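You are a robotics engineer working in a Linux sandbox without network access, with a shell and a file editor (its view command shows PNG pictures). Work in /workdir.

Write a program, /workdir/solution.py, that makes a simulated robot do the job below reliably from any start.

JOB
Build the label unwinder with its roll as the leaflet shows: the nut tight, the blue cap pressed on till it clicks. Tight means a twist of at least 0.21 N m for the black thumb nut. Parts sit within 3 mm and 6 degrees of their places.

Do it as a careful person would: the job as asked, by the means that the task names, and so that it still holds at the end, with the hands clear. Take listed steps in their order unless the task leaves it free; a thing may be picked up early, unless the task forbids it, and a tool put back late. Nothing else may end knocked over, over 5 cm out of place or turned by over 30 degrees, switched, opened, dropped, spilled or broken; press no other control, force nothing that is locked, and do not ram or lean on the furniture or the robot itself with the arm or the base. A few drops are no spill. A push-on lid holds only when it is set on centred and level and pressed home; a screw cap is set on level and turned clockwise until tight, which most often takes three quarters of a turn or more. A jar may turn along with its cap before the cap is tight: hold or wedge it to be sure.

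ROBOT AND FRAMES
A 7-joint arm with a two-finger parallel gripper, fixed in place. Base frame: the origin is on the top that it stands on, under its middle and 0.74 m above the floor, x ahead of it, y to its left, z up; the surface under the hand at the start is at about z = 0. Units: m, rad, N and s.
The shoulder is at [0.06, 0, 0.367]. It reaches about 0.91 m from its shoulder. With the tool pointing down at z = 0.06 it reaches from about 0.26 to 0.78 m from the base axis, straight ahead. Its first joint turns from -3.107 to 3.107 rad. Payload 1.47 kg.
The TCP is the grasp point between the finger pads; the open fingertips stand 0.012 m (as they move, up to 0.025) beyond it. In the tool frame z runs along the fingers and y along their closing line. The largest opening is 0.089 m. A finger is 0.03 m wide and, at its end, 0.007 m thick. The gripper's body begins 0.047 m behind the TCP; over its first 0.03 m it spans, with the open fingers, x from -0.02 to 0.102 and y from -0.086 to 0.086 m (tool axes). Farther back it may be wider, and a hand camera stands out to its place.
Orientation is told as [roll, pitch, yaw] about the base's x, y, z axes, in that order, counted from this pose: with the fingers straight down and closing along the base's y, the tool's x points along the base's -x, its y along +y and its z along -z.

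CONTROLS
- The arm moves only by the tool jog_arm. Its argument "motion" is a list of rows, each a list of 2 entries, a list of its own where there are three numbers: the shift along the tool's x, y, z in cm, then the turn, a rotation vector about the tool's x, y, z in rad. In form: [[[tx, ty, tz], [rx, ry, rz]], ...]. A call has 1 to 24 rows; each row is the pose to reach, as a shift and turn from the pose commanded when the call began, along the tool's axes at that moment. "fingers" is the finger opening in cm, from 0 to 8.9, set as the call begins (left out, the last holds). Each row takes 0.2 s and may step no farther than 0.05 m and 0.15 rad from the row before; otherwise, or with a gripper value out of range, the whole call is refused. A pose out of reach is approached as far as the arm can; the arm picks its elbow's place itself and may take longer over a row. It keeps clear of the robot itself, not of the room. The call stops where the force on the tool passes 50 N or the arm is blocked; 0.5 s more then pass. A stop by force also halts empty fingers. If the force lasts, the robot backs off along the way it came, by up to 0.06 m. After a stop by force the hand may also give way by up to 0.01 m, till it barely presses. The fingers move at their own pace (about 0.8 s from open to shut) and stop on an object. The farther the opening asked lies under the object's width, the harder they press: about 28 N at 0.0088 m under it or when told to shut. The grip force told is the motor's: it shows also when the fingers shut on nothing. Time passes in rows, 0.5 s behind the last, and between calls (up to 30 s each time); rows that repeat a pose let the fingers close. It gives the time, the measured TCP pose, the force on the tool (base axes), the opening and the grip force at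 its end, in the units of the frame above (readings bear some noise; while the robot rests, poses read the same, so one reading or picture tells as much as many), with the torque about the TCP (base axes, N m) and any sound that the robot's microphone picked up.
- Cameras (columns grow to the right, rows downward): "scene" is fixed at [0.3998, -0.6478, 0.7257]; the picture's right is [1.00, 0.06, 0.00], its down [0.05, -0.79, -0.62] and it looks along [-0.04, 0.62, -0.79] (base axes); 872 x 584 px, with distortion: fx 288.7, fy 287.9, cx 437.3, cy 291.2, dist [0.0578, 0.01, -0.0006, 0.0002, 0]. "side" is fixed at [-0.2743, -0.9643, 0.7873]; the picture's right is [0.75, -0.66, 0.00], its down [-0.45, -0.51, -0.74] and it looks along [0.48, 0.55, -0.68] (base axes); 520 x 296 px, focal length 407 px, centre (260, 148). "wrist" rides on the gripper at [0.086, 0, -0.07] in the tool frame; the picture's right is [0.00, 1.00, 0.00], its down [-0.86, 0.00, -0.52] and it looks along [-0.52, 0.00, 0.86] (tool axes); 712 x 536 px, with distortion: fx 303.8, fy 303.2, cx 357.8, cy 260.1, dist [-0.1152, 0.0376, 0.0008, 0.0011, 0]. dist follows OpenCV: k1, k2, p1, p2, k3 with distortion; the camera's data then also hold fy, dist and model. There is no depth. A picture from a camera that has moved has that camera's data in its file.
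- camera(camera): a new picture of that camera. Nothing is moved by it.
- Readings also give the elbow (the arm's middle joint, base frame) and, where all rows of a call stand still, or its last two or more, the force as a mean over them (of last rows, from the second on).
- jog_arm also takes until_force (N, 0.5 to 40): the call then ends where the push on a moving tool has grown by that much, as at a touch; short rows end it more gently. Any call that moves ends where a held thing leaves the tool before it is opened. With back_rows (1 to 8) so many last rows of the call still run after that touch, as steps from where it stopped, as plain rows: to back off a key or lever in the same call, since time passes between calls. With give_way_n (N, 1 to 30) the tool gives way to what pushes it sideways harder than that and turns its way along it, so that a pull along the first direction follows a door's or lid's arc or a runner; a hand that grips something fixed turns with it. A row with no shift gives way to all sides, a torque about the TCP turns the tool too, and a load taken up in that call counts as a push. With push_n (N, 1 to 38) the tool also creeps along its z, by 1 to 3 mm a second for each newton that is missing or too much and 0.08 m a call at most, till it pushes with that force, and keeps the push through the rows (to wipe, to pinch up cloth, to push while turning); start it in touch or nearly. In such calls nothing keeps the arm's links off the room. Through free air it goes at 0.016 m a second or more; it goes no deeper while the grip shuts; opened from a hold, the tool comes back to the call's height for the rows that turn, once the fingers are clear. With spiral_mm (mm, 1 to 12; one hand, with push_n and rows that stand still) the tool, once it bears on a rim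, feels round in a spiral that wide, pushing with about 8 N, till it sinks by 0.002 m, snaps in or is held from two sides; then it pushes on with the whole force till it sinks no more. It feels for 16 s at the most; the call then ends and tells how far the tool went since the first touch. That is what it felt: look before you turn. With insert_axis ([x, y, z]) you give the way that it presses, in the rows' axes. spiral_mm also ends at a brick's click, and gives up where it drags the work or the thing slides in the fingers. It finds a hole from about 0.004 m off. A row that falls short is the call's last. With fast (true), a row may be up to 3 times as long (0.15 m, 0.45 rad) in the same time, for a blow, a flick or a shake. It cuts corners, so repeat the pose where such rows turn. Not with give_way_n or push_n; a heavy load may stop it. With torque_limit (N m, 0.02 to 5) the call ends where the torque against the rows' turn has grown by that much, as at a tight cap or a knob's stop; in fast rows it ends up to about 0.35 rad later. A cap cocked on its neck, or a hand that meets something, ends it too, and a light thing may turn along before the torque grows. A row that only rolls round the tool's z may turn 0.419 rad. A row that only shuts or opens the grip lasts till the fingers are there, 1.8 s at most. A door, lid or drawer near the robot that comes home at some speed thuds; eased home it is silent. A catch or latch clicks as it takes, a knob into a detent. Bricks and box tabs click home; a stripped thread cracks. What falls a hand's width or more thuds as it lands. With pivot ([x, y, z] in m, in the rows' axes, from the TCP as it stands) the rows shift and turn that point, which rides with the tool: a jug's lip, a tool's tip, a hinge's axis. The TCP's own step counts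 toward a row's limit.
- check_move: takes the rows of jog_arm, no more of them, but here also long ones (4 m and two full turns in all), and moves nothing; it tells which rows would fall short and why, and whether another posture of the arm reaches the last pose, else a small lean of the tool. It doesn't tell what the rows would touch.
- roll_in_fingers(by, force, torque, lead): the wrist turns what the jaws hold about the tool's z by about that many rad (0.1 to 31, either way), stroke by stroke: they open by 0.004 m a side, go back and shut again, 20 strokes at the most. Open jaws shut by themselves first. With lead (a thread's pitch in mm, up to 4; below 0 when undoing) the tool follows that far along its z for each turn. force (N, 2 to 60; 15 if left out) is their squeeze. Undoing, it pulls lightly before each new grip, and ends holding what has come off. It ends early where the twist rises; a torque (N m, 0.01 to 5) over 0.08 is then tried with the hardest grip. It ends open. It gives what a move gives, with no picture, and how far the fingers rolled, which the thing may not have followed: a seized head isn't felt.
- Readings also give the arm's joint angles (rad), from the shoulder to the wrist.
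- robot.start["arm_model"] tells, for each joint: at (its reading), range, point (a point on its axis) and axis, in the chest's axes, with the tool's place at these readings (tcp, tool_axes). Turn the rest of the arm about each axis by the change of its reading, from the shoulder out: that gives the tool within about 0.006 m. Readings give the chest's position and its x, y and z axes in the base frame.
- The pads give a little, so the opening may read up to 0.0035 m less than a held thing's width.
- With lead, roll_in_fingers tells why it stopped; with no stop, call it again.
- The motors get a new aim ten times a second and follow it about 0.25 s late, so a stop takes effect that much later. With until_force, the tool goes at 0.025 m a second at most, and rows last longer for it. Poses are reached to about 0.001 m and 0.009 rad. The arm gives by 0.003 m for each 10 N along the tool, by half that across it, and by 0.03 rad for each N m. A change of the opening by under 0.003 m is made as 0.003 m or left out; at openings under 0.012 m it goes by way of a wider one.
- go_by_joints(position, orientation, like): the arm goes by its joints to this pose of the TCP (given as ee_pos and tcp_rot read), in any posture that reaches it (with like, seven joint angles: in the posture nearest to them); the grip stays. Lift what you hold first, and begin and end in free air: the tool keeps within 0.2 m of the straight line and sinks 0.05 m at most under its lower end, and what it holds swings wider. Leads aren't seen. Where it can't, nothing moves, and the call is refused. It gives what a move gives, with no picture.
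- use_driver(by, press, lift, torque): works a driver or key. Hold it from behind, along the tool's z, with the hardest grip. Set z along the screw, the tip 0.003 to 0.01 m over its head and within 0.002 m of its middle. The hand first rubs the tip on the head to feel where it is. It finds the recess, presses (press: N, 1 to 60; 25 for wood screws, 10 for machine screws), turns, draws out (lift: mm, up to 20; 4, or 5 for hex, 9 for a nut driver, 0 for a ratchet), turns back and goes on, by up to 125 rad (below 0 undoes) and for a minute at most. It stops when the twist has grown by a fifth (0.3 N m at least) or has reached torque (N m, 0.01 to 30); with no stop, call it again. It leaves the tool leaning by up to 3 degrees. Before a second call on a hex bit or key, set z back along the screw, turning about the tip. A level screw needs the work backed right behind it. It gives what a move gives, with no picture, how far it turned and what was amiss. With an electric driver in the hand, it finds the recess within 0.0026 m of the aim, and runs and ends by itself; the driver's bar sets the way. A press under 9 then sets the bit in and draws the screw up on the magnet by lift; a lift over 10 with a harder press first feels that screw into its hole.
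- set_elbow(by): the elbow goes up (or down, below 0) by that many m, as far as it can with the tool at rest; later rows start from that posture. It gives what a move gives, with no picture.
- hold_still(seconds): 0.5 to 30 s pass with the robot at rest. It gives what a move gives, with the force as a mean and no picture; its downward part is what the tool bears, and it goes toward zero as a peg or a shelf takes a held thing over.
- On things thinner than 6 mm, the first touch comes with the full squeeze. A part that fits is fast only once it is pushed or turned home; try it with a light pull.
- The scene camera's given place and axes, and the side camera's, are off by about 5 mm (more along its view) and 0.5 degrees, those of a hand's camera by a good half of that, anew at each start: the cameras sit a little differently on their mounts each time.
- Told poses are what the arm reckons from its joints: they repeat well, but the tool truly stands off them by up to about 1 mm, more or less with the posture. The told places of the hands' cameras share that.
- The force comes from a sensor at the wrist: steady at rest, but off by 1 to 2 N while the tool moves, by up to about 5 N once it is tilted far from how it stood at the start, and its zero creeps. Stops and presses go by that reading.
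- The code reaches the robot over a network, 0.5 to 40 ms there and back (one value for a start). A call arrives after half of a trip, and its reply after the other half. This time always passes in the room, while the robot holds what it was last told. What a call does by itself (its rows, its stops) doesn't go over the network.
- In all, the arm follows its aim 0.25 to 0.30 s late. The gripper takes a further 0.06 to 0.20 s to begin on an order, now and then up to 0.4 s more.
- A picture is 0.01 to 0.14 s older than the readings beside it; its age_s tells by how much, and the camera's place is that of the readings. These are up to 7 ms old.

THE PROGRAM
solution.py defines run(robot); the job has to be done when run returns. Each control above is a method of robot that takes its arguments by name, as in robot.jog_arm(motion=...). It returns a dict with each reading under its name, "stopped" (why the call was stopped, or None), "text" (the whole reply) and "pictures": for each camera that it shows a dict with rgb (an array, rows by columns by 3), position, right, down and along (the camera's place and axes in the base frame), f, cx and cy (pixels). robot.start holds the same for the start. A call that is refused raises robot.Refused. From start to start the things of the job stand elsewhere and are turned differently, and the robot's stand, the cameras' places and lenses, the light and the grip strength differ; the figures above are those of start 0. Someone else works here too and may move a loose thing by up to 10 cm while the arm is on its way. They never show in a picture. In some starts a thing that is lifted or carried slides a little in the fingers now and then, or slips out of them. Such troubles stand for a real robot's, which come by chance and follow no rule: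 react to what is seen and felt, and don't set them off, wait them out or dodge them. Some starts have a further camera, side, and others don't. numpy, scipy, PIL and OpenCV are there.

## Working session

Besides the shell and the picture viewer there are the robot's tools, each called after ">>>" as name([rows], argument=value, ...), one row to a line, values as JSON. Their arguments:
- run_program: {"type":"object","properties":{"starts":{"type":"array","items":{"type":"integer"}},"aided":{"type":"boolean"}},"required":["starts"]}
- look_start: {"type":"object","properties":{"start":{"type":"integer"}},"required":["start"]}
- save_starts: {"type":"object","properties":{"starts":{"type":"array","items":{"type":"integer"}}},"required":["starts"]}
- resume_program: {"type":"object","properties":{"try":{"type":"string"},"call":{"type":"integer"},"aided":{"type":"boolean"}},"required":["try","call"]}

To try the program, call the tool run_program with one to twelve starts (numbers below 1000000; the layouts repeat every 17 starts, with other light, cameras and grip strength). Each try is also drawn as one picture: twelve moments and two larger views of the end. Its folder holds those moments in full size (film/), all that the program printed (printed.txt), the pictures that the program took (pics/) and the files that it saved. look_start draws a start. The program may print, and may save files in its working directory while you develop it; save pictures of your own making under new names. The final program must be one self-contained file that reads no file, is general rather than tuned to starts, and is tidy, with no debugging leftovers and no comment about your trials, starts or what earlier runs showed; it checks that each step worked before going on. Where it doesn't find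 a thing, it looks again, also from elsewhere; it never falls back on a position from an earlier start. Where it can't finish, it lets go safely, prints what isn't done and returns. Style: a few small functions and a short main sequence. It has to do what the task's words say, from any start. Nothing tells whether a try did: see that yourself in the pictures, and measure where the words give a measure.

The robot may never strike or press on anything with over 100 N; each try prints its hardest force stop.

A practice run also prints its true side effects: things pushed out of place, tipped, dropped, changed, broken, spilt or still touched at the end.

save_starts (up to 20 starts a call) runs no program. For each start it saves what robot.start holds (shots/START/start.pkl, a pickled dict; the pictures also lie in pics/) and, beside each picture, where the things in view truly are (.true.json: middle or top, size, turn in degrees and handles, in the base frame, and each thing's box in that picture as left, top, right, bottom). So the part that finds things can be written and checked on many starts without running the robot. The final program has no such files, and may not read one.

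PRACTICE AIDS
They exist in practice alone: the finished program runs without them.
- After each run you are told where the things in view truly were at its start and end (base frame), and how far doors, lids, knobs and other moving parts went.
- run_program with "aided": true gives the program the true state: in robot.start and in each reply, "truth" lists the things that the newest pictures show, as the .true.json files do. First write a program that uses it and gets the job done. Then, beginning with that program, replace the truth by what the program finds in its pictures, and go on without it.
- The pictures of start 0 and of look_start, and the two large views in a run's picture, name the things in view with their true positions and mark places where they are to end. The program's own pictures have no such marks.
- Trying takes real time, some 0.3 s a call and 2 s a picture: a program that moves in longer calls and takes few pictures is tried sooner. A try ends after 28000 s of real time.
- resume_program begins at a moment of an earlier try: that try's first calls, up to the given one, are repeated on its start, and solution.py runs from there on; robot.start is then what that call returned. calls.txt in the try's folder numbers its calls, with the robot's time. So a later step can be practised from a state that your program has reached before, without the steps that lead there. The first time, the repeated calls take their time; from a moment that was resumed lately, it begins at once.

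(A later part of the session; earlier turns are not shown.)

View /workdir/pics/parts.png

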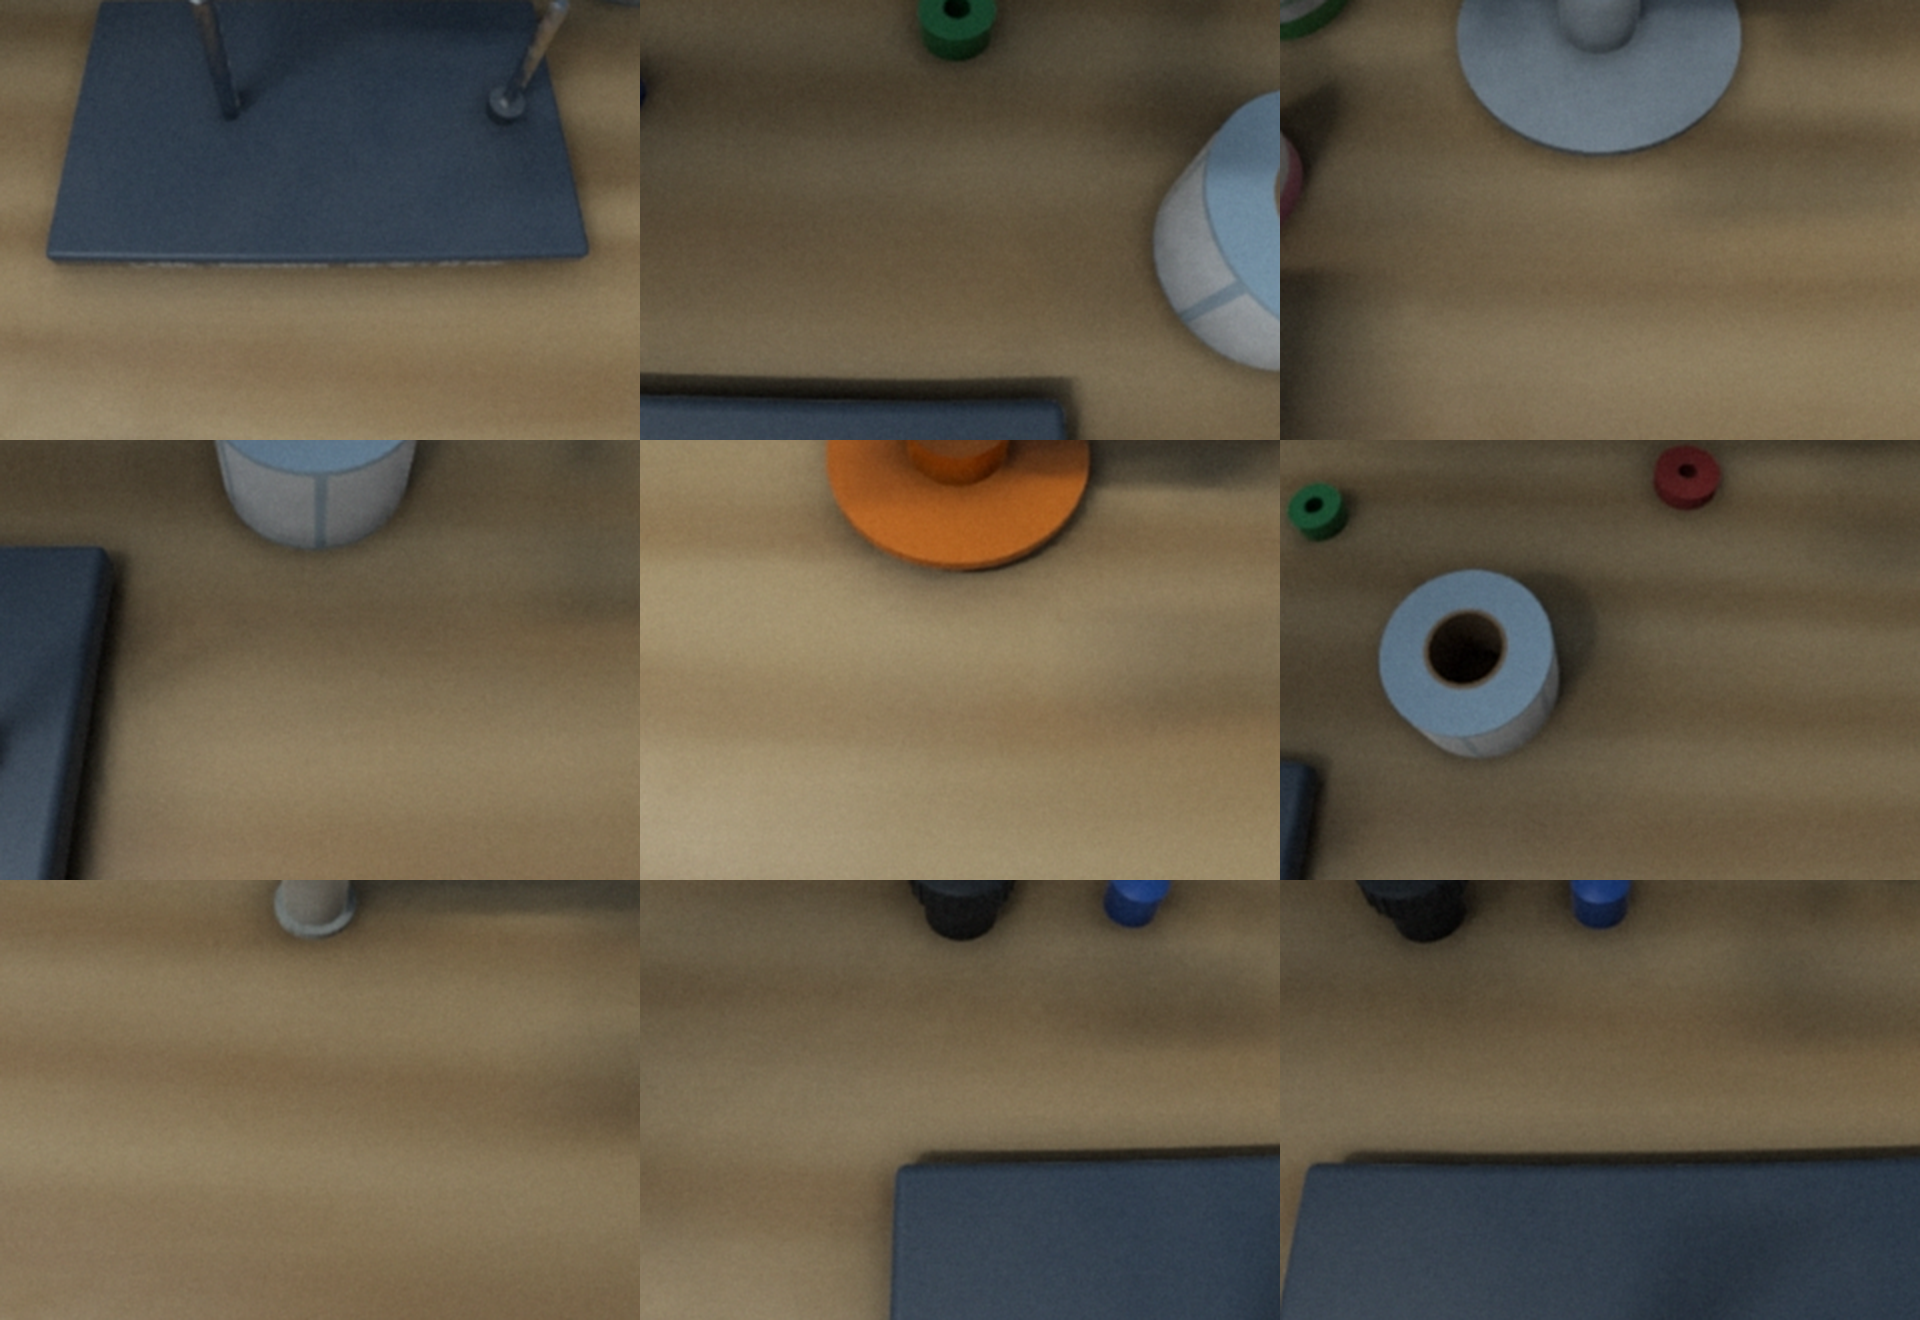

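```bash
cd /workdir; python3 -c "
from PIL import Image
import pickle
d='runs/002_start0/'
ns='base bush platter roll flange ring spool nut cap'.split()
M=Image.new('RGB',(500*3,400*3))
for k,n in enumerate(ns):
    r=pickle.load(open(d+f'part_{n}.pkl','rb')); print(n,r['pictures']['wrist']['position'])
    im=Image.open(d+f'part_{n}.png').crop((258,230,458,390)).rotate(180).resize((500,400),Image.LANCZOS).point(lambda v:255*(v/255)**0.7)
    M.paste(im,((k%3)*500,(k//3)*400))
M.save('pics/parts.png')
print(r.keys(), r['text'], r['truth'][:2])
" && echo ok
```

```text
base [ 0.1431 -0.4506  0.2299]
bush [ 0.3117 -0.5274  0.1595]
platter [ 0.1391 -0.2132  0.16  ]
roll [ 0.238  -0.6094  0.1598]
flange [-0.0228 -0.3929  0.1597]
ring [ 0.2852 -0.653   0.2355]
spool [ 0.0406 -0.6766  0.1597]
nut [ 0.2863 -0.3665  0.1596]
cap [ 0.2866 -0.4217  0.1597]
dict_keys(['stopped', 'text', 'taken', 'truth', 'pictures']) taken [{'name': 'unwinder base', 'centre': [0.26, -0.45, 0.055], 'size': [0.2, 0.12, 0.11], 'yaw': -90.0, 'tilt': 0, 'foot_top_z': [0.0, 0.11]}, {'name': 'green bush', 'centre': [0.429, -0.527, 0.006], 'size': [0.024, 0.024, 0.012], 'yaw': -171.0, 'tilt': 0, 'foot_top_z': [0.0, 0.012]}]
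ok
```

View /workdir/pics/parts.png

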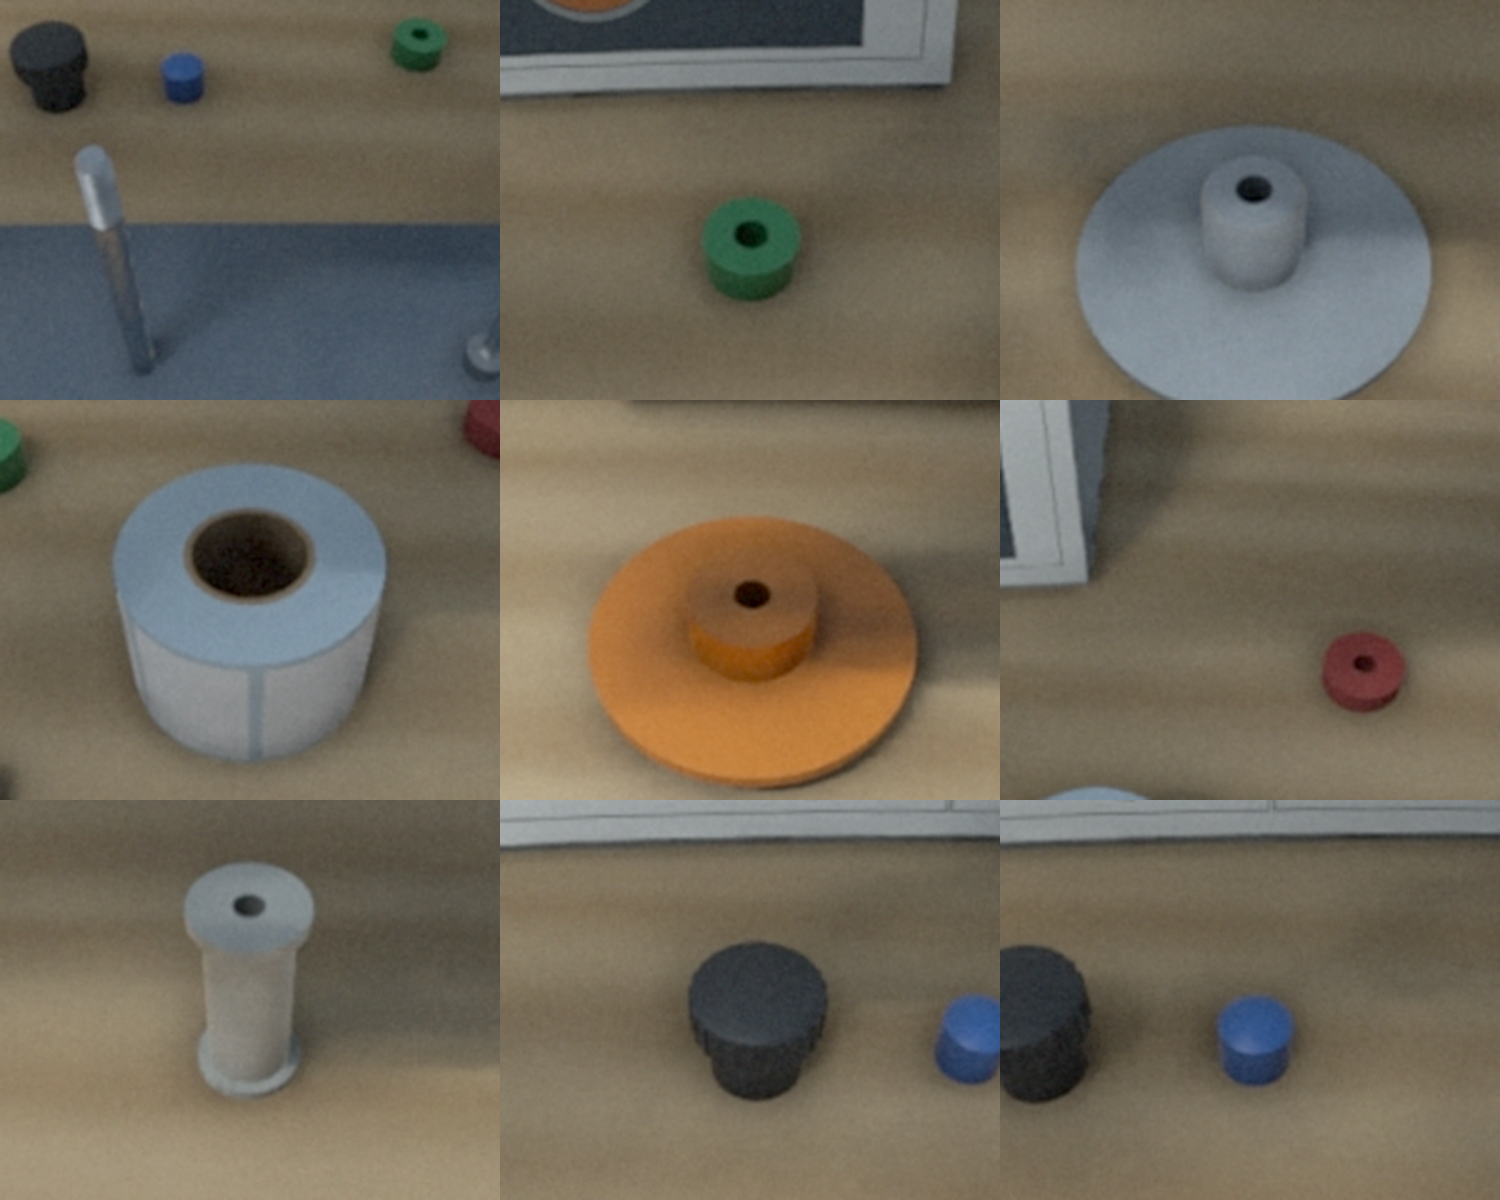

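```bash
cd /workdir; cat > dev/lib0.py <<'EOF'
import numpy as np, pickle, time
from scipy.spatial.transform import Rotation as Rot
from PIL import Image
np.set_printoptions(precision=4, suppress=True, linewidth=200)
R0 = np.diag([-1.0, 1.0, -1.0])
def Rof(rpy): return Rot.from_euler('xyz', rpy).as_matrix() @ R0
STILL = [[0,0,0],[0,0,0]]
class Arm:
    def __init__(s, robot):
        s.r = robot; s.last = robot.start
    @property
    def p(s): return np.array(s.last['ee_pos'])
    @property
    def R(s): return Rof(s.last['tcp_rot'])
    def show(s, tag=''):
        l = s.last
        std = ('clock','ee_pos','tcp_rot','wrist_force','torque','width','grip_force','joint angles','elbow','joints allow','chest')
        extra = [x for x in l['text'].split('\n') if not x.startswith(std)]
        print(tag, l['clock'], l['ee_pos'], l['tcp_rot'], 'F', l['wrist_force'], 'T', l['torque'], 'w', l['width'], l['grip_force'], l['stopped'] or '', extra or '')
    def jog(s, **k):
        s.last = s.r.jog_arm(**k); return s.last
    def grip(s, cm, n=3): return s.jog(motion=[STILL]*n, fingers=cm)
    def move(s, p, R=None, step=0.045, **k):
        p = np.array(p, float)
        for _ in range(6):
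            p0, Rc = s.p, s.R
            Rt = Rc if R is None else R
            d = Rc.T @ (p - p0); rv = Rot.from_matrix(Rc.T @ Rt).as_rotvec()
            n = int(max(1, np.ceil(np.linalg.norm(d) / step), np.ceil(np.linalg.norm(rv) / 0.14)))
            m = min(n, 24)
            rows = [[list(map(float, d * 100 * (i + 1) / n)), list(map(float, rv * (i + 1) / n))] for i in range(m)]
            s.jog(motion=rows, **k)
            if m == n or s.last['stopped']: break
        return s.last
    def snap(s, name, cam='wrist'):
        r = s.r.camera(camera=cam)
        r['state'] = {k: v for k, v in s.last.items() if k != 'pictures'}
        pickle.dump(r, open(name + '.pkl', 'wb'))
        return r
EOF
cat dev/lib0.py > solution.py; cat >> solution.py <<'EOF'
def run(robot):
    a = Arm(robot)
    R = Rof([0,0,0])
    a.move([0.2,-0.55,0.25], R)
    a.move([0.12,-0.55,0.06], R)
    for w in (8.9, 7, 5.8, 4.5, 3.1, 2.4, 1.8, 0.8, 0):
        a.grip(w); a.move([0.12,-0.55,0.035], R)
        a.move([0.12,-0.55,0.0], R, step=0.002, until_force=3); a.show(f'touch {w}')
        a.jog(motion=[STILL]*2); a.show('   rest')
        a.move([0.12,-0.55,0.04], R)
    a.move([0.12,-0.55,0.18], R, fingers=8.9)
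    # small moves
    for d in ([0.02,0,0],[0.02,0,0],[0.02,0,0],[-0.02,0,0],[-0.02,0,0],[0,0.02,0],[0,0.02,0],[0,0.05,0],[0,-0.05,0],[0,-0.05,0],[0,0,0.05],[0,0,0.05],[0,0,-0.05],[0,0,0],[0,0,0],[0.1,0,0],[-0.1,0,0]):
        a.jog(motion=[[d,[0,0,0]]]); a.show(str(d))
    k=0
    for tgt,z in (([0.26,-0.42],0.14),([0.26,-0.525],0.14)):
        for yaw in (0,-0.8,-1.57,-2.4,-3.1,-1.57,0, 0.8):
            R = Rof([0,0,yaw])
            a.move([*tgt, z], R); a.move([*tgt, z], R); a.show(f'view {k}'); print(a.last['joint angles'], a.last["joints allow a turn about the tool's z of"])
            a.snap(f'base{k}'); k+=1
    # side views
    for y in (-0.42,-0.525):
        R = Rof([0,-0.5,0])
        a.move([0.24,y,0.16], R); a.move([0.24,y,0.10], R) if y<-0.5 else a.move([0.24,y,0.13], R)
        a.snap(f'base{k}'); k+=1
        a.move([0.24,y,0.16], R)
    # is the base loose
    R = Rof([0,0,0])
    a.move([0.26,-0.42,0.16], R, fingers=3); a.move([0.26,-0.42,0.085], R); a.show('around')
    a.grip(0); a.show('grip')
    for i in range(4):
        a.jog(motion=[[[0.1,0,0],[0,0,0]],[[0.2,0,0],[0,0,0]]], until_force=12); a.show('pull')
        if abs(a.last['wrist_force'][0])>10: break
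    a.grip(3); a.move([*a.p[:2],0.18], R)
EOF
```

```text
(no output)
```

>>> run_program(starts=[0], aided=true)

```text
start 0: the program ran to its end; ended at 130 s after 130 calls; force stops 0; side effects: none; picture: runs/003_start0/film.png
truly, at the start (base frame, m): unwinder base middle [0.26, -0.45, 0.055], turned -90.0 degrees; green bush middle [0.429, -0.527, 0.006], turned -171.0 degrees; grey platter middle [0.256, -0.212, 0.014], turned 70.0 degrees; narrow label roll middle [0.354, -0.608, 0.02], turned -87.0 degrees; orange flange middle [0.094, -0.392, 0.013], turned -77.0 degrees; red brake ring middle [0.448, -0.693, 0.005], turned 156.0 degrees; guide spool middle [0.158, -0.675, 0.026], turned -83.0 degrees; black thumb nut middle [0.402, -0.366, 0.015], turned 85.0 degrees; blue end cap middle [0.404, -0.421, 0.009], turned 110.0 degrees
truly, at the end (base frame, m): unwinder base middle [0.258, -0.451, 0.055], turned -89.0 degrees; green bush middle [0.429, -0.527, 0.006], turned -171.0 degrees; grey platter middle [0.256, -0.212, 0.014], turned 70.0 degrees; narrow label roll middle [0.354, -0.608, 0.02], turned -87.0 degrees; orange flange middle [0.094, -0.392, 0.013], turned -77.0 degrees; red brake ring middle [0.448, -0.693, 0.005], turned 156.0 degrees; guide spool middle [0.158, -0.675, 0.026], turned -83.0 degrees; black thumb nut middle [0.402, -0.366, 0.015], turned 85.0 degrees; blue end cap middle [0.404, -0.421, 0.009], turned 110.0 degrees; unwinder leaflet middle [0.582, -0.374, 0.133], turned -88.0 degrees; green bottle middle [0.27, -0.11, 0.044], turned 35.0 degrees; pink bottle middle [0.2, -0.11, 0.044], turned -40.0 degrees; orange bottle middle [0.27, -0.04, 0.044], turned 10.0 degrees; green bottle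 middle [0.2, -0.04, 0.044], turned -65.0 degrees; purple bottle middle [0.34, -0.04, 0.044], turned 85.0 degrees
 1.461, 1.485, 0.36] [2.618, -3.491]
view 8 96.1 [0.2599, -0.5253, 0.1402] [0.002, 0.005, 0.003] F [0.1, 0.1, 0.0] T [-0.01, 0.02, -0.02] w 0.0889 0.0  
[-0.19, 1.459, -1.536, 1.744, 1.463, 1.517, 1.208] [1.745, -5.585]
view 9 98.6 [0.2603, -0.5248, 0.1398] [0.002, 0.0, -0.797] F [0.2, 0.2, -0.2] T [-0.03, 0.02, -0.01] w 0.0889 0.0  
[-0.188, 1.478, -1.55, 1.749, 1.485, 1.536, 2.005] [1.047, -5.061]
view 10 101.1 [0.26, -0.5257, 0.1403] [0.0, -0.002, -1.567] F [0.3, 0.2, 0.0] T [-0.02, 0.05, -0.01] w 0.0889 0.1  
[-0.19, 1.499, -1.566, 1.747, 1.501, 1.552, 2.773] [0.175, -6.283]
view 11 103.0 [0.2601, -0.5257, 0.1404] [0.0, -0.002, -1.852] F [0.3, 0.0, -0.2] T [-0.01, 0.05, -0.01] w 0.0889 0.0  ['out of reach, approached as far as the arm can: row 1 (row 1: joint 7 at its end (1 is at the shoulder); short by 0.0 m and 0.14 rad)']
[-0.19, 1.524, -1.585, 1.745, 1.522, 1.574, 3.058] [0.0, -6.109]
view 12 104.5 [0.2601, -0.5257, 0.1404] [0.0, -0.002, -1.852] F [0.3, 0.0, -0.2] T [-0.01, 0.05, -0.01] w 0.0889 0.0  ['out of reach, approached as far as the arm can: row 1 (row 1: joint 7 at its end (1 is at the shoulder); short by 0.0 m and 0.14 rad)']
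[-0.19, 1.524, -1.585, 1.745, 1.522, 1.574, 3.058] [0.0, -6.109]
view 13 106.4 [0.2597, -0.5255, 0.1396] [0.0, 0.0, -1.567] F [0.1, 0.1, 0.1] T [-0.02, 0.03, -0.01] w 0.0889 0.0  
[-0.19, 1.52, -1.58, 1.747, 1.52, 1.571, 2.772] [0.175, -5.76]
view 14 110.1 [0.26, -0.5254, 0.1409] [0.002, -0.003, -0.007] F [0.3, 0.5, 0.0] T [-0.07, 0.05, -0.01] w 0.0889 0.1  
[-0.192, 1.492, -1.562, 1.745, 1.499, 1.552, 1.211] [1.745, -4.189]
view 15 112.6 [0.2598, -0.5247, 0.1404] [-0.002, 0.002, 0.799] F [0.3, 0.2, 0.1] T [-0.03, 0.05, -0.01] w 0.0889 0.0  
[-0.187, 1.478, -1.55, 1.751, 1.484, 1.531, 0.407] [2.618, -3.491]
around 121.3 [0.2601, -0.4196, 0.0854] [0.002, 0.0, 0.002] F [0.1, 0.3, 0.2] T [-0.05, 0.02, 0.0] w 0.0301 0.0  
grip 122.9 [0.2599, -0.4151, 0.0846] [0.012, 0.001, 0.002] F [-0.1, 11.8, 3.4] T [0.09, 0.08, 0.01] w 0.008 28.1  ['mean force: [-0.1, 8.81, 2.62]']
pull 123.8 [0.2599, -0.4151, 0.0846] [0.012, 0.001, 0.002] F [2.5, 13.8, 3.3] T [0.03, 0.12, -0.06] w 0.008 27.6  
pull 124.8 [0.2599, -0.4151, 0.0846] [0.011, -0.002, 0.005] F [5.3, 11.0, 2.3] T [0.04, 0.08, -0.02] w 0.008 28.0  
pull 125.7 [0.2598, -0.4151, 0.0846] [0.011, -0.005, 0.007] F [8.1, 11.1, 2.1] T [0.03, 0.01, -0.02] w 0.008 27.5  
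pull 126.7 [0.2568, -0.4159, 0.0843] [0.01, -0.012, 0.008] F [8.0, 9.2, 1.5] T [0.05, -0.16, 0.0] w 0.008 27.6
```

```bash
cd /workdir; cat $(ls -d runs/* | tail -1)/printed.txt
```

```text
touch 8.9 10.1 [0.1194, -0.5499, 0.0128] [0.0, 0.007, 0.0] F [-0.1, 0.0, 0.5] T [-0.02, -0.02, 0.0] w 0.0889 0.2 stopped in row 13: the force on the tool changed by as much as was asked; the commanded pose now lies on the row's line, as far along as the tool got ["stopped in row 13: the force on the tool changed by as much as was asked; the commanded pose now lies on the row's line, as far along as the tool got"]
   rest 11.0 [0.1194, -0.5499, 0.0128] [0.0, 0.007, 0.0] F [-0.1, 0.1, 0.5] T [-0.04, -0.02, 0.0] w 0.0889 0.0  ['mean force: [-0.1, 0.06, 0.42]']
touch 7 16.8 [0.1203, -0.5501, 0.0191] [0.0, -0.002, 0.0] F [0.1, 0.0, 0.8] T [0.01, 0.02, -0.01] w 0.07 0.0 stopped in row 11: the force on the tool changed by as much as was asked; the commanded pose now lies on the row's line, as far along as the tool got ["stopped in row 11: the force on the tool changed by as much as was asked; the commanded pose now lies on the row's line, as far along as the tool got"]
   rest 17.8 [0.1203, -0.5501, 0.0191] [0.0, -0.002, 0.0] F [0.2, 0.4, 0.6] T [0.0, 0.03, 0.0] w 0.07 0.3  ['mean force: [0.22, 0.24, 0.74]']
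touch 5.8 23.0 [0.1201, -0.5504, 0.0221] [0.0, 0.007, 0.0] F [0.2, 0.1, 0.6] T [0.02, 0.03, 0.0] w 0.0581 0.1 stopped in row 9: the force on the tool changed by as much as was asked; the commanded pose now lies on the row's line, as far along as the tool got ["stopped in row 9: the force on the tool changed by as much as was asked; the commanded pose now lies on the row's line, as far along as the tool got"]
   rest 23.9 [0.12, -0.5495, 0.0221] [0.0, -0.002, 0.0] F [-0.1, -0.1, 0.1] T [0.01, -0.01, 0.0] w 0.0581 0.0  ['mean force: [0.13, 0.01, 0.31]']
touch 4.5 29.1 [0.1204, -0.5502, 0.024] [0.0, -0.001, 0.0] F [0.0, 0.0, 0.3] T [-0.02, 0.01, 0.0] w 0.0448 0.1 stopped in row 7: the force on the tool changed by as much as was asked; the commanded pose now lies on the row's line, as far along as the tool got ["stopped in row 7: the force on the tool changed by as much as was asked; the commanded pose now lies on the row's line, as far along as the tool got"]
   rest 30.0 [0.1204, -0.5501, 0.024] [0.0, -0.001, 0.0] F [-0.1, 0.0, 0.4] T [-0.03, 0.0, -0.01] w 0.0448 0.0  ['mean force: [-0.01, 0.06, 0.44]']
touch 3.1 35.2 [0.1197, -0.5505, 0.0253] [0.0, -0.001, 0.0] F [0.2, 0.1, 0.3] T [-0.01, 0.03, -0.01] w 0.0308 0.1 stopped in row 7: the force on the tool changed by as much as was asked; the commanded pose now lies on the row's line, as far along as the tool got ["stopped in row 7: the force on the tool changed by as much as was asked; the commanded pose now lies on the row's line, as far along as the tool got"]
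   rest 36.1 [0.1197, -0.5505, 0.0253] [0.0, -0.001, 0.0] F [0.3, 0.1, 0.3] T [-0.03, 0.05, 0.0] w 0.0308 0.0  ['mean force: [0.19, 0.05, 0.24]']
touch 2.4 41.1 [0.1197, -0.5503, 0.0254] [0.0, -0.001, 0.0] F [0.3, 0.4, 0.4] T [-0.06, 0.05, -0.01] w 0.0241 0.0 stopped in row 7: the force on the tool changed by as much as was asked; the commanded pose now lies on the row's line, as far along as the tool got ["stopped in row 7: the force on the tool changed by as much as was asked; the commanded pose now lies on the row's line, as far along as the tool got"]
   rest 42.0 [0.1197, -0.5502, 0.0254] [0.0, -0.001, 0.0] F [0.3, 0.0, 0.1] T [-0.03, 0.05, -0.02] w 0.0241 0.0  ['mean force: [0.34, 0.14, 0.26]']
touch 1.8 46.8 [0.1211, -0.5498, 0.0257] [0.0, 0.007, 0.0] F [0.0, 0.4, 0.5] T [-0.03, 0.03, -0.01] w 0.0178 0.0 stopped in row 7: the force on the tool changed by as much as was asked; the commanded pose now lies on the row's line, as far along as the tool got ["stopped in row 7: the force on the tool changed by as much as was asked; the commanded pose now lies on the row's line, as far along as the tool got"]
   rest 47.8 [0.12, -0.5499, 0.0257] [0.0, 0.007, 0.0] F [0.4, 0.1, 0.1] T [-0.02, 0.04, -0.01] w 0.0178 0.1  ['mean force: [0.27, 0.18, 0.26]']
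touch 0.8 52.8 [0.1198, -0.5508, 0.0255] [0.002, -0.002, 0.0] F [0.1, 0.2, 0.2] T [0.0, 0.02, 0.0] w 0.008 0.1 stopped in row 7: the force on the tool changed by as much as was asked; the commanded pose now lies on the row's line, as far along as the tool got ["stopped in row 7: the force on the tool changed by as much as was asked; the commanded pose now lies on the row's line, as far along as the tool got"]
   rest 53.7 [0.1199, -0.5508, 0.0255] [0.0, -0.002, 0.0] F [0.1, 0.2, 0.2] T [-0.02, 0.02, 0.0] w 0.008 0.0  ['mean force: [0.11, 0.19, 0.3]']
touch 0 58.5 [0.1196, -0.5502, 0.0248] [0.0, 0.007, 0.0] F [0.4, 0.2, 0.8] T [0.0, 0.07, -0.01] w 0.0 22.3 stopped in row 8: the force on the tool changed by as much as was asked; the commanded pose now lies on the row's line, as far along as the tool got ["stopped in row 8: the force on the tool changed by as much as was asked; the commanded pose now lies on the row's line, as far along as the tool got"]
   rest 59.5 [0.1196, -0.5502, 0.0248] [0.0, 0.007, 0.0] F [0.3, 0.0, 0.6] T [0.0, 0.07, -0.01] w 0.0 22.4  ['mean force: [0.36, -0.02, 0.61]']
[0.02, 0, 0] 62.5 [0.1196, -0.5503, 0.1805] [-0.005, -0.003, 0.002] F [-0.1, 0.2, 0.1] T [-0.04, 0.0, -0.01] w 0.0889 0.1  
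[0.02, 0, 0] 63.2 [0.1196, -0.5503, 0.1805] [-0.005, -0.003, 0.002] F [0.0, 0.1, 0.1] T [-0.03, 0.01, 0.0] w 0.0889 0.1  
[0.02, 0, 0] 63.9 [0.1196, -0.5503, 0.1805] [-0.005, -0.003, 0.002] F [0.1, 0.1, 0.0] T [-0.02, 0.02, 0.0] w 0.0889 0.0  
[-0.02, 0, 0] 64.7 [0.1196, -0.5503, 0.1805] [-0.005, -0.003, 0.002] F [0.0, 0.1, 0.2] T [-0.03, 0.0, -0.01] w 0.0889 0.1  
[-0.02, 0, 0] 65.4 [0.1196, -0.5503, 0.1805] [-0.005, -0.003, 0.002] F [-0.1, 0.2, 0.2] T [-0.05, -0.01, -0.01] w 0.0889 0.0  
[0, 0.02, 0] 66.2 [0.1196, -0.5503, 0.1805] [-0.005, -0.003, 0.002] F [-0.1, 0.2, 0.2] T [-0.04, 0.0, 0.0] w 0.0889 0.0  
[0, 0.02, 0] 66.9 [0.1196, -0.5503, 0.1805] [-0.005, -0.003, 0.002] F [-0.1, 0.1, 0.1] T [-0.03, 0.0, -0.01] w 0.0889 0.0  
[0, 0.05, 0] 67.7 [0.1194, -0.5492, 0.1806] [-0.005, -0.003, 0.002] F [0.0, 0.1, 0.1] T [-0.03, 0.01, 0.0] w 0.0889 0.2  
[0, -0.05, 0] 68.4 [0.1194, -0.5492, 0.1807] [-0.005, -0.003, 0.002] F [0.1, 0.2, 0.2] T [-0.04, 0.02, -0.01] w 0.0889 0.0  
[0, -0.05, 0] 69.1 [0.1195, -0.55, 0.1806] [-0.005, -0.003, 0.002] F [-0.2, 0.2, 0.0] T [-0.05, -0.02, -0.01] w 0.0889 0.0  
[0, 0, 0.05] 69.9 [0.1195, -0.55, 0.1806] [-0.005, -0.003, 0.002] F [-0.2, 0.1, -0.1] T [-0.03, -0.02, 0.0] w 0.0889 0.1  
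[0, 0, 0.05] 70.6 [0.1196, -0.5504, 0.1793] [-0.005, -0.003, 0.002] F [0.1, 0.2, 0.0] T [-0.03, 0.02, -0.01] w 0.0889 0.1  
[0, 0, -0.05] 71.3 [0.1194, -0.5503, 0.1803] [-0.005, -0.003, 0.002] F [0.1, 0.0, 0.0] T [0.0, 0.02, -0.01] w 0.0889 0.1  
[0, 0, 0] 72.1 [0.1194, -0.5503, 0.1803] [-0.005, -0.003, 0.002] F [0.2, 0.1, 0.1] T [-0.01, 0.03, -0.01] w 0.0889 0.1  ['mean force: [0.19, 0.01, -0.03]']
[0, 0, 0] 72.8 [0.1194, -0.5503, 0.1803] [-0.005, -0.003, 0.002] F [0.1, 0.0, 0.0] T [0.0, 0.02, -0.01] w 0.0889 0.0  ['mean force: [0.2, 0.01, -0.02]']
[0.1, 0, 0] 73.6 [0.1185, -0.55, 0.1804] [-0.005, -0.003, 0.002] F [0.3, 0.0, -0.1] T [0.0, 0.04, -0.01] w 0.0889 0.0  
[-0.1, 0, 0] 74.3 [0.1195, -0.5503, 0.1803] [-0.005, -0.003, 0.002] F [0.2, 0.0, 0.0] T [0.0, 0.04, -0.01] w 0.0889 0.0  
view 0 76.6 [0.2598, -0.4202, 0.1396] [0.001, 0.0, -0.002] F [0.0, -0.1, 0.2] T [0.01, 0.0, -0.01] w 0.0889 0.0  
[-1.143, 0.304, 0.016, 2.26, -0.007, 0.581, 2.021] [1.745, -5.76]
view 1 79.2 [0.2605, -0.42, 0.1403] [0.002, 0.002, -0.796] F [0.2, 0.0, 0.0] T [0.0, 0.04, -0.01] w 0.0889 0.1  
[-1.033, 0.304, -0.091, 2.258, 0.049, 0.585, 2.777] [0.873, -6.283]
view 2 81.9 [0.2598, -0.4204, 0.1407] [-0.004, 0.003, -1.567] F [0.2, -0.2, -0.3] T [0.03, 0.04, -0.01] w 0.0889 0.0  
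[-0.096, 0.597, -1.047, 2.208, 0.77, 0.773, 3.042] [0.175, -6.283]
view 3 84.0 [0.2607, -0.4197, 0.1406] [0.002, -0.002, -1.897] F [0.1, 0.0, 0.2] T [-0.01, 0.01, -0.01] w 0.0889 0.0  ['out of reach, approached as far as the arm can: row 1 (row 1: joint 7 at its end (1 is at the shoulder); short by 0.001 m and 0.105 rad)']
[0.162, 1.508, -1.595, 2.143, 1.508, 1.555, 3.056] [0.0, -6.109]
view 4 85.5 [0.2607, -0.4198, 0.1407] [0.004, 0.0, -1.897] F [-0.1, 0.1, 0.1] T [-0.02, -0.01, -0.01] w 0.0889 0.0  ['out of reach, approached as far as the arm can: row 1 (row 1: joint 7 at its end (1 is at the shoulder); short by 0.0 m and 0.14 rad)']
[0.161, 1.506, -1.595, 2.143, 1.508, 1.555, 3.056] [0.0, -6.109]
view 5 87.4 [0.2594, -0.4202, 0.1401] [-0.002, -0.002, -1.569] F [0.1, 0.3, -0.1] T [-0.05, 0.03, -0.01] w 0.0889 0.0  
[0.161, 1.501, -1.592, 2.143, 1.499, 1.548, 2.726] [0.175, -5.76]
view 6 91.1 [0.2598, -0.4198, 0.1409] [-0.004, 0.003, 0.0] F [0.1, 0.0, 0.1] T [0.0, 0.02, -0.01] w 0.0889 0.0  
[0.164, 1.452, -1.571, 2.145, 1.471, 1.501, 1.164] [1.745, -4.189]
view 7 93.6 [0.2594, -0.4195, 0.1398] [0.0, 0.002, 0.801] F [0.6, -0.1, 0.0] T [0.03, 0.1, -0.01] w 0.0889 0.0  
[0.162, 1.433, -1.56, 2.147, 1.461, 1.485, 0.36] [2.618, -3.491]
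view 8 96.1 [0.2599, -0.5253, 0.1402] [0.002, 0.005, 0.003] F [0.1, 0.1, 0.0] T [-0.01, 0.02, -0.02] w 0.0889 0.0  
[-0.19, 1.459, -1.536, 1.744, 1.463, 1.517, 1.208] [1.745, -5.585]
view 9 98.6 [0.2603, -0.5248, 0.1398] [0.002, 0.0, -0.797] F [0.2, 0.2, -0.2] T [-0.03, 0.02, -0.01] w 0.0889 0.0  
[-0.188, 1.478, -1.55, 1.749, 1.485, 1.536, 2.005] [1.047, -5.061]
view 10 101.1 [0.26, -0.5257, 0.1403] [0.0, -0.002, -1.567] F [0.3, 0.2, 0.0] T [-0.02, 0.05, -0.01] w 0.0889 0.1  
[-0.19, 1.499, -1.566, 1.747, 1.501, 1.552, 2.773] [0.175, -6.283]
view 11 103.0 [0.2601, -0.5257, 0.1404] [0.0, -0.002, -1.852] F [0.3, 0.0, -0.2] T [-0.01, 0.05, -0.01] w 0.0889 0.0  ['out of reach, approached as far as the arm can: row 1 (row 1: joint 7 at its end (1 is at the shoulder); short by 0.0 m and 0.14 rad)']
[-0.19, 1.524, -1.585, 1.745, 1.522, 1.574, 3.058] [0.0, -6.109]
view 12 104.5 [0.2601, -0.5257, 0.1404] [0.0, -0.002, -1.852] F [0.3, 0.0, -0.2] T [-0.01, 0.05, -0.01] w 0.0889 0.0  ['out of reach, approached as far as the arm can: row 1 (row 1: joint 7 at its end (1 is at the shoulder); short by 0.0 m and 0.14 rad)']
[-0.19, 1.524, -1.585, 1.745, 1.522, 1.574, 3.058] [0.0, -6.109]
view 13 106.4 [0.2597, -0.5255, 0.1396] [0.0, 0.0, -1.567] F [0.1, 0.1, 0.1] T [-0.02, 0.03, -0.01] w 0.0889 0.0  
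[-0.19, 1.52, -1.58, 1.747, 1.52, 1.571, 2.772] [0.175, -5.76]
view 14 110.1 [0.26, -0.5254, 0.1409] [0.002, -0.003, -0.007] F [0.3, 0.5, 0.0] T [-0.07, 0.05, -0.01] w 0.0889 0.1  
[-0.192, 1.492, -1.562, 1.745, 1.499, 1.552, 1.211] [1.745, -4.189]
view 15 112.6 [0.2598, -0.5247, 0.1404] [-0.002, 0.002, 0.799] F [0.3, 0.2, 0.1] T [-0.03, 0.05, -0.01] w 0.0889 0.0  
[-0.187, 1.478, -1.55, 1.751, 1.484, 1.531, 0.407] [2.618, -3.491]
around 121.3 [0.2601, -0.4196, 0.0854] [0.002, 0.0, 0.002] F [0.1, 0.3, 0.2] T [-0.05, 0.02, 0.0] w 0.0301 0.0  
grip 122.9 [0.2599, -0.4151, 0.0846] [0.012, 0.001, 0.002] F [-0.1, 11.8, 3.4] T [0.09, 0.08, 0.01] w 0.008 28.1  ['mean force: [-0.1, 8.81, 2.62]']
pull 123.8 [0.2599, -0.4151, 0.0846] [0.012, 0.001, 0.002] F [2.5, 13.8, 3.3] T [0.03, 0.12, -0.06] w 0.008 27.6  
pull 124.8 [0.2599, -0.4151, 0.0846] [0.011, -0.002, 0.005] F [5.3, 11.0, 2.3] T [0.04, 0.08, -0.02] w 0.008 28.0  
pull 125.7 [0.2598, -0.4151, 0.0846] [0.011, -0.005, 0.007] F [8.1, 11.1, 2.1] T [0.03, 0.01, -0.02] w 0.008 27.5  
pull 126.7 [0.2568, -0.4159, 0.0843] [0.01, -0.012, 0.008] F [8.0, 9.2, 1.5] T [0.05, -0.16, 0.0] w 0.008 27.6  
```

```bash
cd /workdir; cat > dev/v.py <<'EOF'
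import numpy as np, pickle, cv2, glob, json
from PIL import Image
np.set_printoptions(precision=4, suppress=True, linewidth=200)
def load(f):
    r = pickle.load(open(f,'rb')); p = list(r['pictures'].values())[0]; p['state']=r.get('state'); return p
def proj(p, X):
    X = np.atleast_2d(X) - p['position']
    x, y, z = X@p['right'], X@p['down'], X@p['along']
    x, y = x/z, y/z
    k1,k2,p1,p2,k3 = p.get('dist', np.zeros(5)); r2 = x*x+y*y
    g = 1+k1*r2+k2*r2**2+k3*r2**3
    return np.stack([p['f']*(x*g+2*p1*x*y+p2*(r2+2*x*x))+p['cx'], p.get('fy',p['f'])*(y*g+p1*(r2+2*y*y)+2*p2*x*y)+p['cy']],-1)
def crop(p, X, h=40, s=6, gamma=0.7, w=None):
    u,v = proj(p,np.array(X))[0]; u,v=int(u),int(v); w=w or h
    return Image.fromarray(p['rgb']).crop((u-w,v-h,u+w,v+h)).resize((2*w*s,2*h*s),Image.BICUBIC).point(lambda v:255*(v/255)**gamma)
def montage(ims, cols, out):
    w=max(i.size[0] for i in ims); h=max(i.size[1] for i in ims)
    M=Image.new('RGB',(w*cols,h*((len(ims)+cols-1)//cols)))
    for k,im in enumerate(ims): M.paste(im,((k%cols)*w,(k//cols)*h))
    M.save(out)
EOF
python3 -c "
import sys; sys.path.insert(0,'dev')
from v import *
d='runs/003_start0/'
ims=[crop(load(d+f'base{k}.pkl'),[0.26,-0.415,0.075],h=90,w=45,s=4).rotate(180) for k in (0,2,16)]+[crop(load(d+f'base{k}.pkl'),[0.26,-0.525,0.05],h=90,w=45,s=4).rotate(180) for k in (8,17)]
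montage(ims,5,'pics/a.png')
"
```

```text
(no output)
```

View /workdir/pics/a.png

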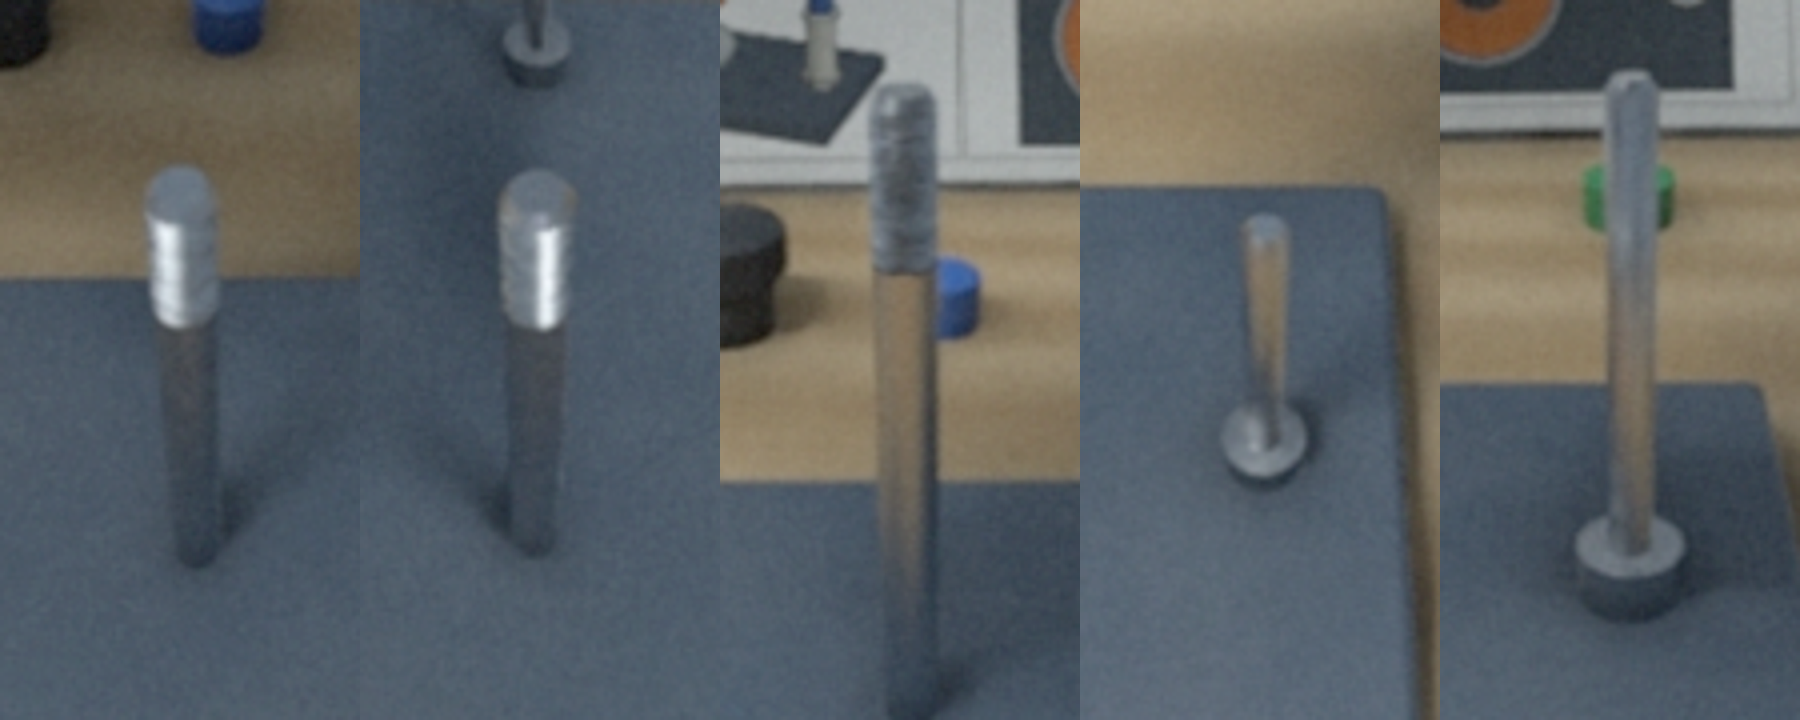

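```bash
cd /workdir; sed -i "s/extra = \[x for x in l\['text'\].split('\\\\n') if not x.startswith(std)\]/extra = [x[:230] for x in l['text'].split('\\\\n') if not x.startswith(std+('stopped in','mean force'))]/; s/l\['stopped'\] or ''/(l['stopped'] or '')[:50]/" dev/lib0.py; grep -n extra dev/lib0.py; cat dev/lib0.py > solution.py; cat >> solution.py <<'EOF'
def run(robot):
    a = Arm(robot)
    R = Rof([0,0,0]); R9 = Rof([0,0,-1.0]); R8 = Rof([0,0,0.57])
    S = np.array([0.26,-0.415])
    a.move([0.2,-0.5,0.25], R, fingers=3)
    for P,z in (([0.26,-0.525],0.085),(S,0.11)):
        for RR in (R9,R8):
            a.move([*P,0.16], RR); a.move([*P,z], RR); a.move([*P,z], RR); a.show('around'); a.grip(0,5); a.show('grip'); a.grip(3); a.move([*P,0.16], RR)
    a.move([0.26,-0.47,0.16],R, fingers=0); a.move([0.26,-0.47,0.045],R); a.move([0.26,-0.47,0.02],R,step=0.002,until_force=3); a.show('plate')
    a.move([0.26,-0.47,0.16],R); a.move([0.26,-0.525,0.125],R); a.move([0.26,-0.525,0.09],R,step=0.002,until_force=3); a.show('post top')
    a.move([0.26,-0.525,0.16],R); a.move([*S,0.145],R); a.move([*S,0.125],R,step=0.002,until_force=3); a.show('spindle top')
    a.move([*S,0.17],R)
    B=[0.429,-0.527]
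    a.move([*B,0.17],R9, fingers=4); a.move([*B,0.0275],R9); a.move([*B,0.0275],R9); a.grip(0,5); a.show('g1'); a.grip(4)
    a.move([*B,0.0275],R8); a.move([*B,0.0275],R8); a.grip(0,5); a.show('g2')
    a.move([*B,0.15],R8); a.move([*S,0.15],R); a.snap('inhand'); 
    for dx,dy in ((0,0),(0.5,0),(1,0),(1.5,0),(2,0),(2.5,0),(-1,0),(-1.5,0),(-2,0),(0,1),(0,1.5),(0,2),(0,-1),(0,-1.5),(0,-2)):
        P=S+np.array([dx,dy])/1000
        a.move([*P,0.143],R); a.move([*P,0.141],R); p0=a.p
        a.move([*P,0.127],R,step=0.002,until_force=6); print((dx,dy), ((p0[:2]-S)*1000).round(1), ((a.p[:2]-S)*1000).round(1), a.p[2], a.last['wrist_force'], bool(a.last['stopped']))
        a.move([*a.p[:2],0.145],R)
    P=S+[0.0025,0.001]
    a.move([*P,0.141],R); a.jog(motion=[STILL]*3,push_n=8,spiral_mm=5); a.show('spiral'); print(a.last['text'][-600:])
    a.snap('after')
    a.grip(4); a.show('open'); a.move([*a.p[:2],0.17],R)
EOF
```

```text
18:        extra = [x[:230] for x in l['text'].split('\n') if not x.startswith(std+('stopped in','mean force'))]
19:        print(tag, l['clock'], l['ee_pos'], l['tcp_rot'], 'F', l['wrist_force'], 'T', l['torque'], 'w', l['width'], l['grip_force'], (l['stopped'] or '')[:50], extra or '')
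```

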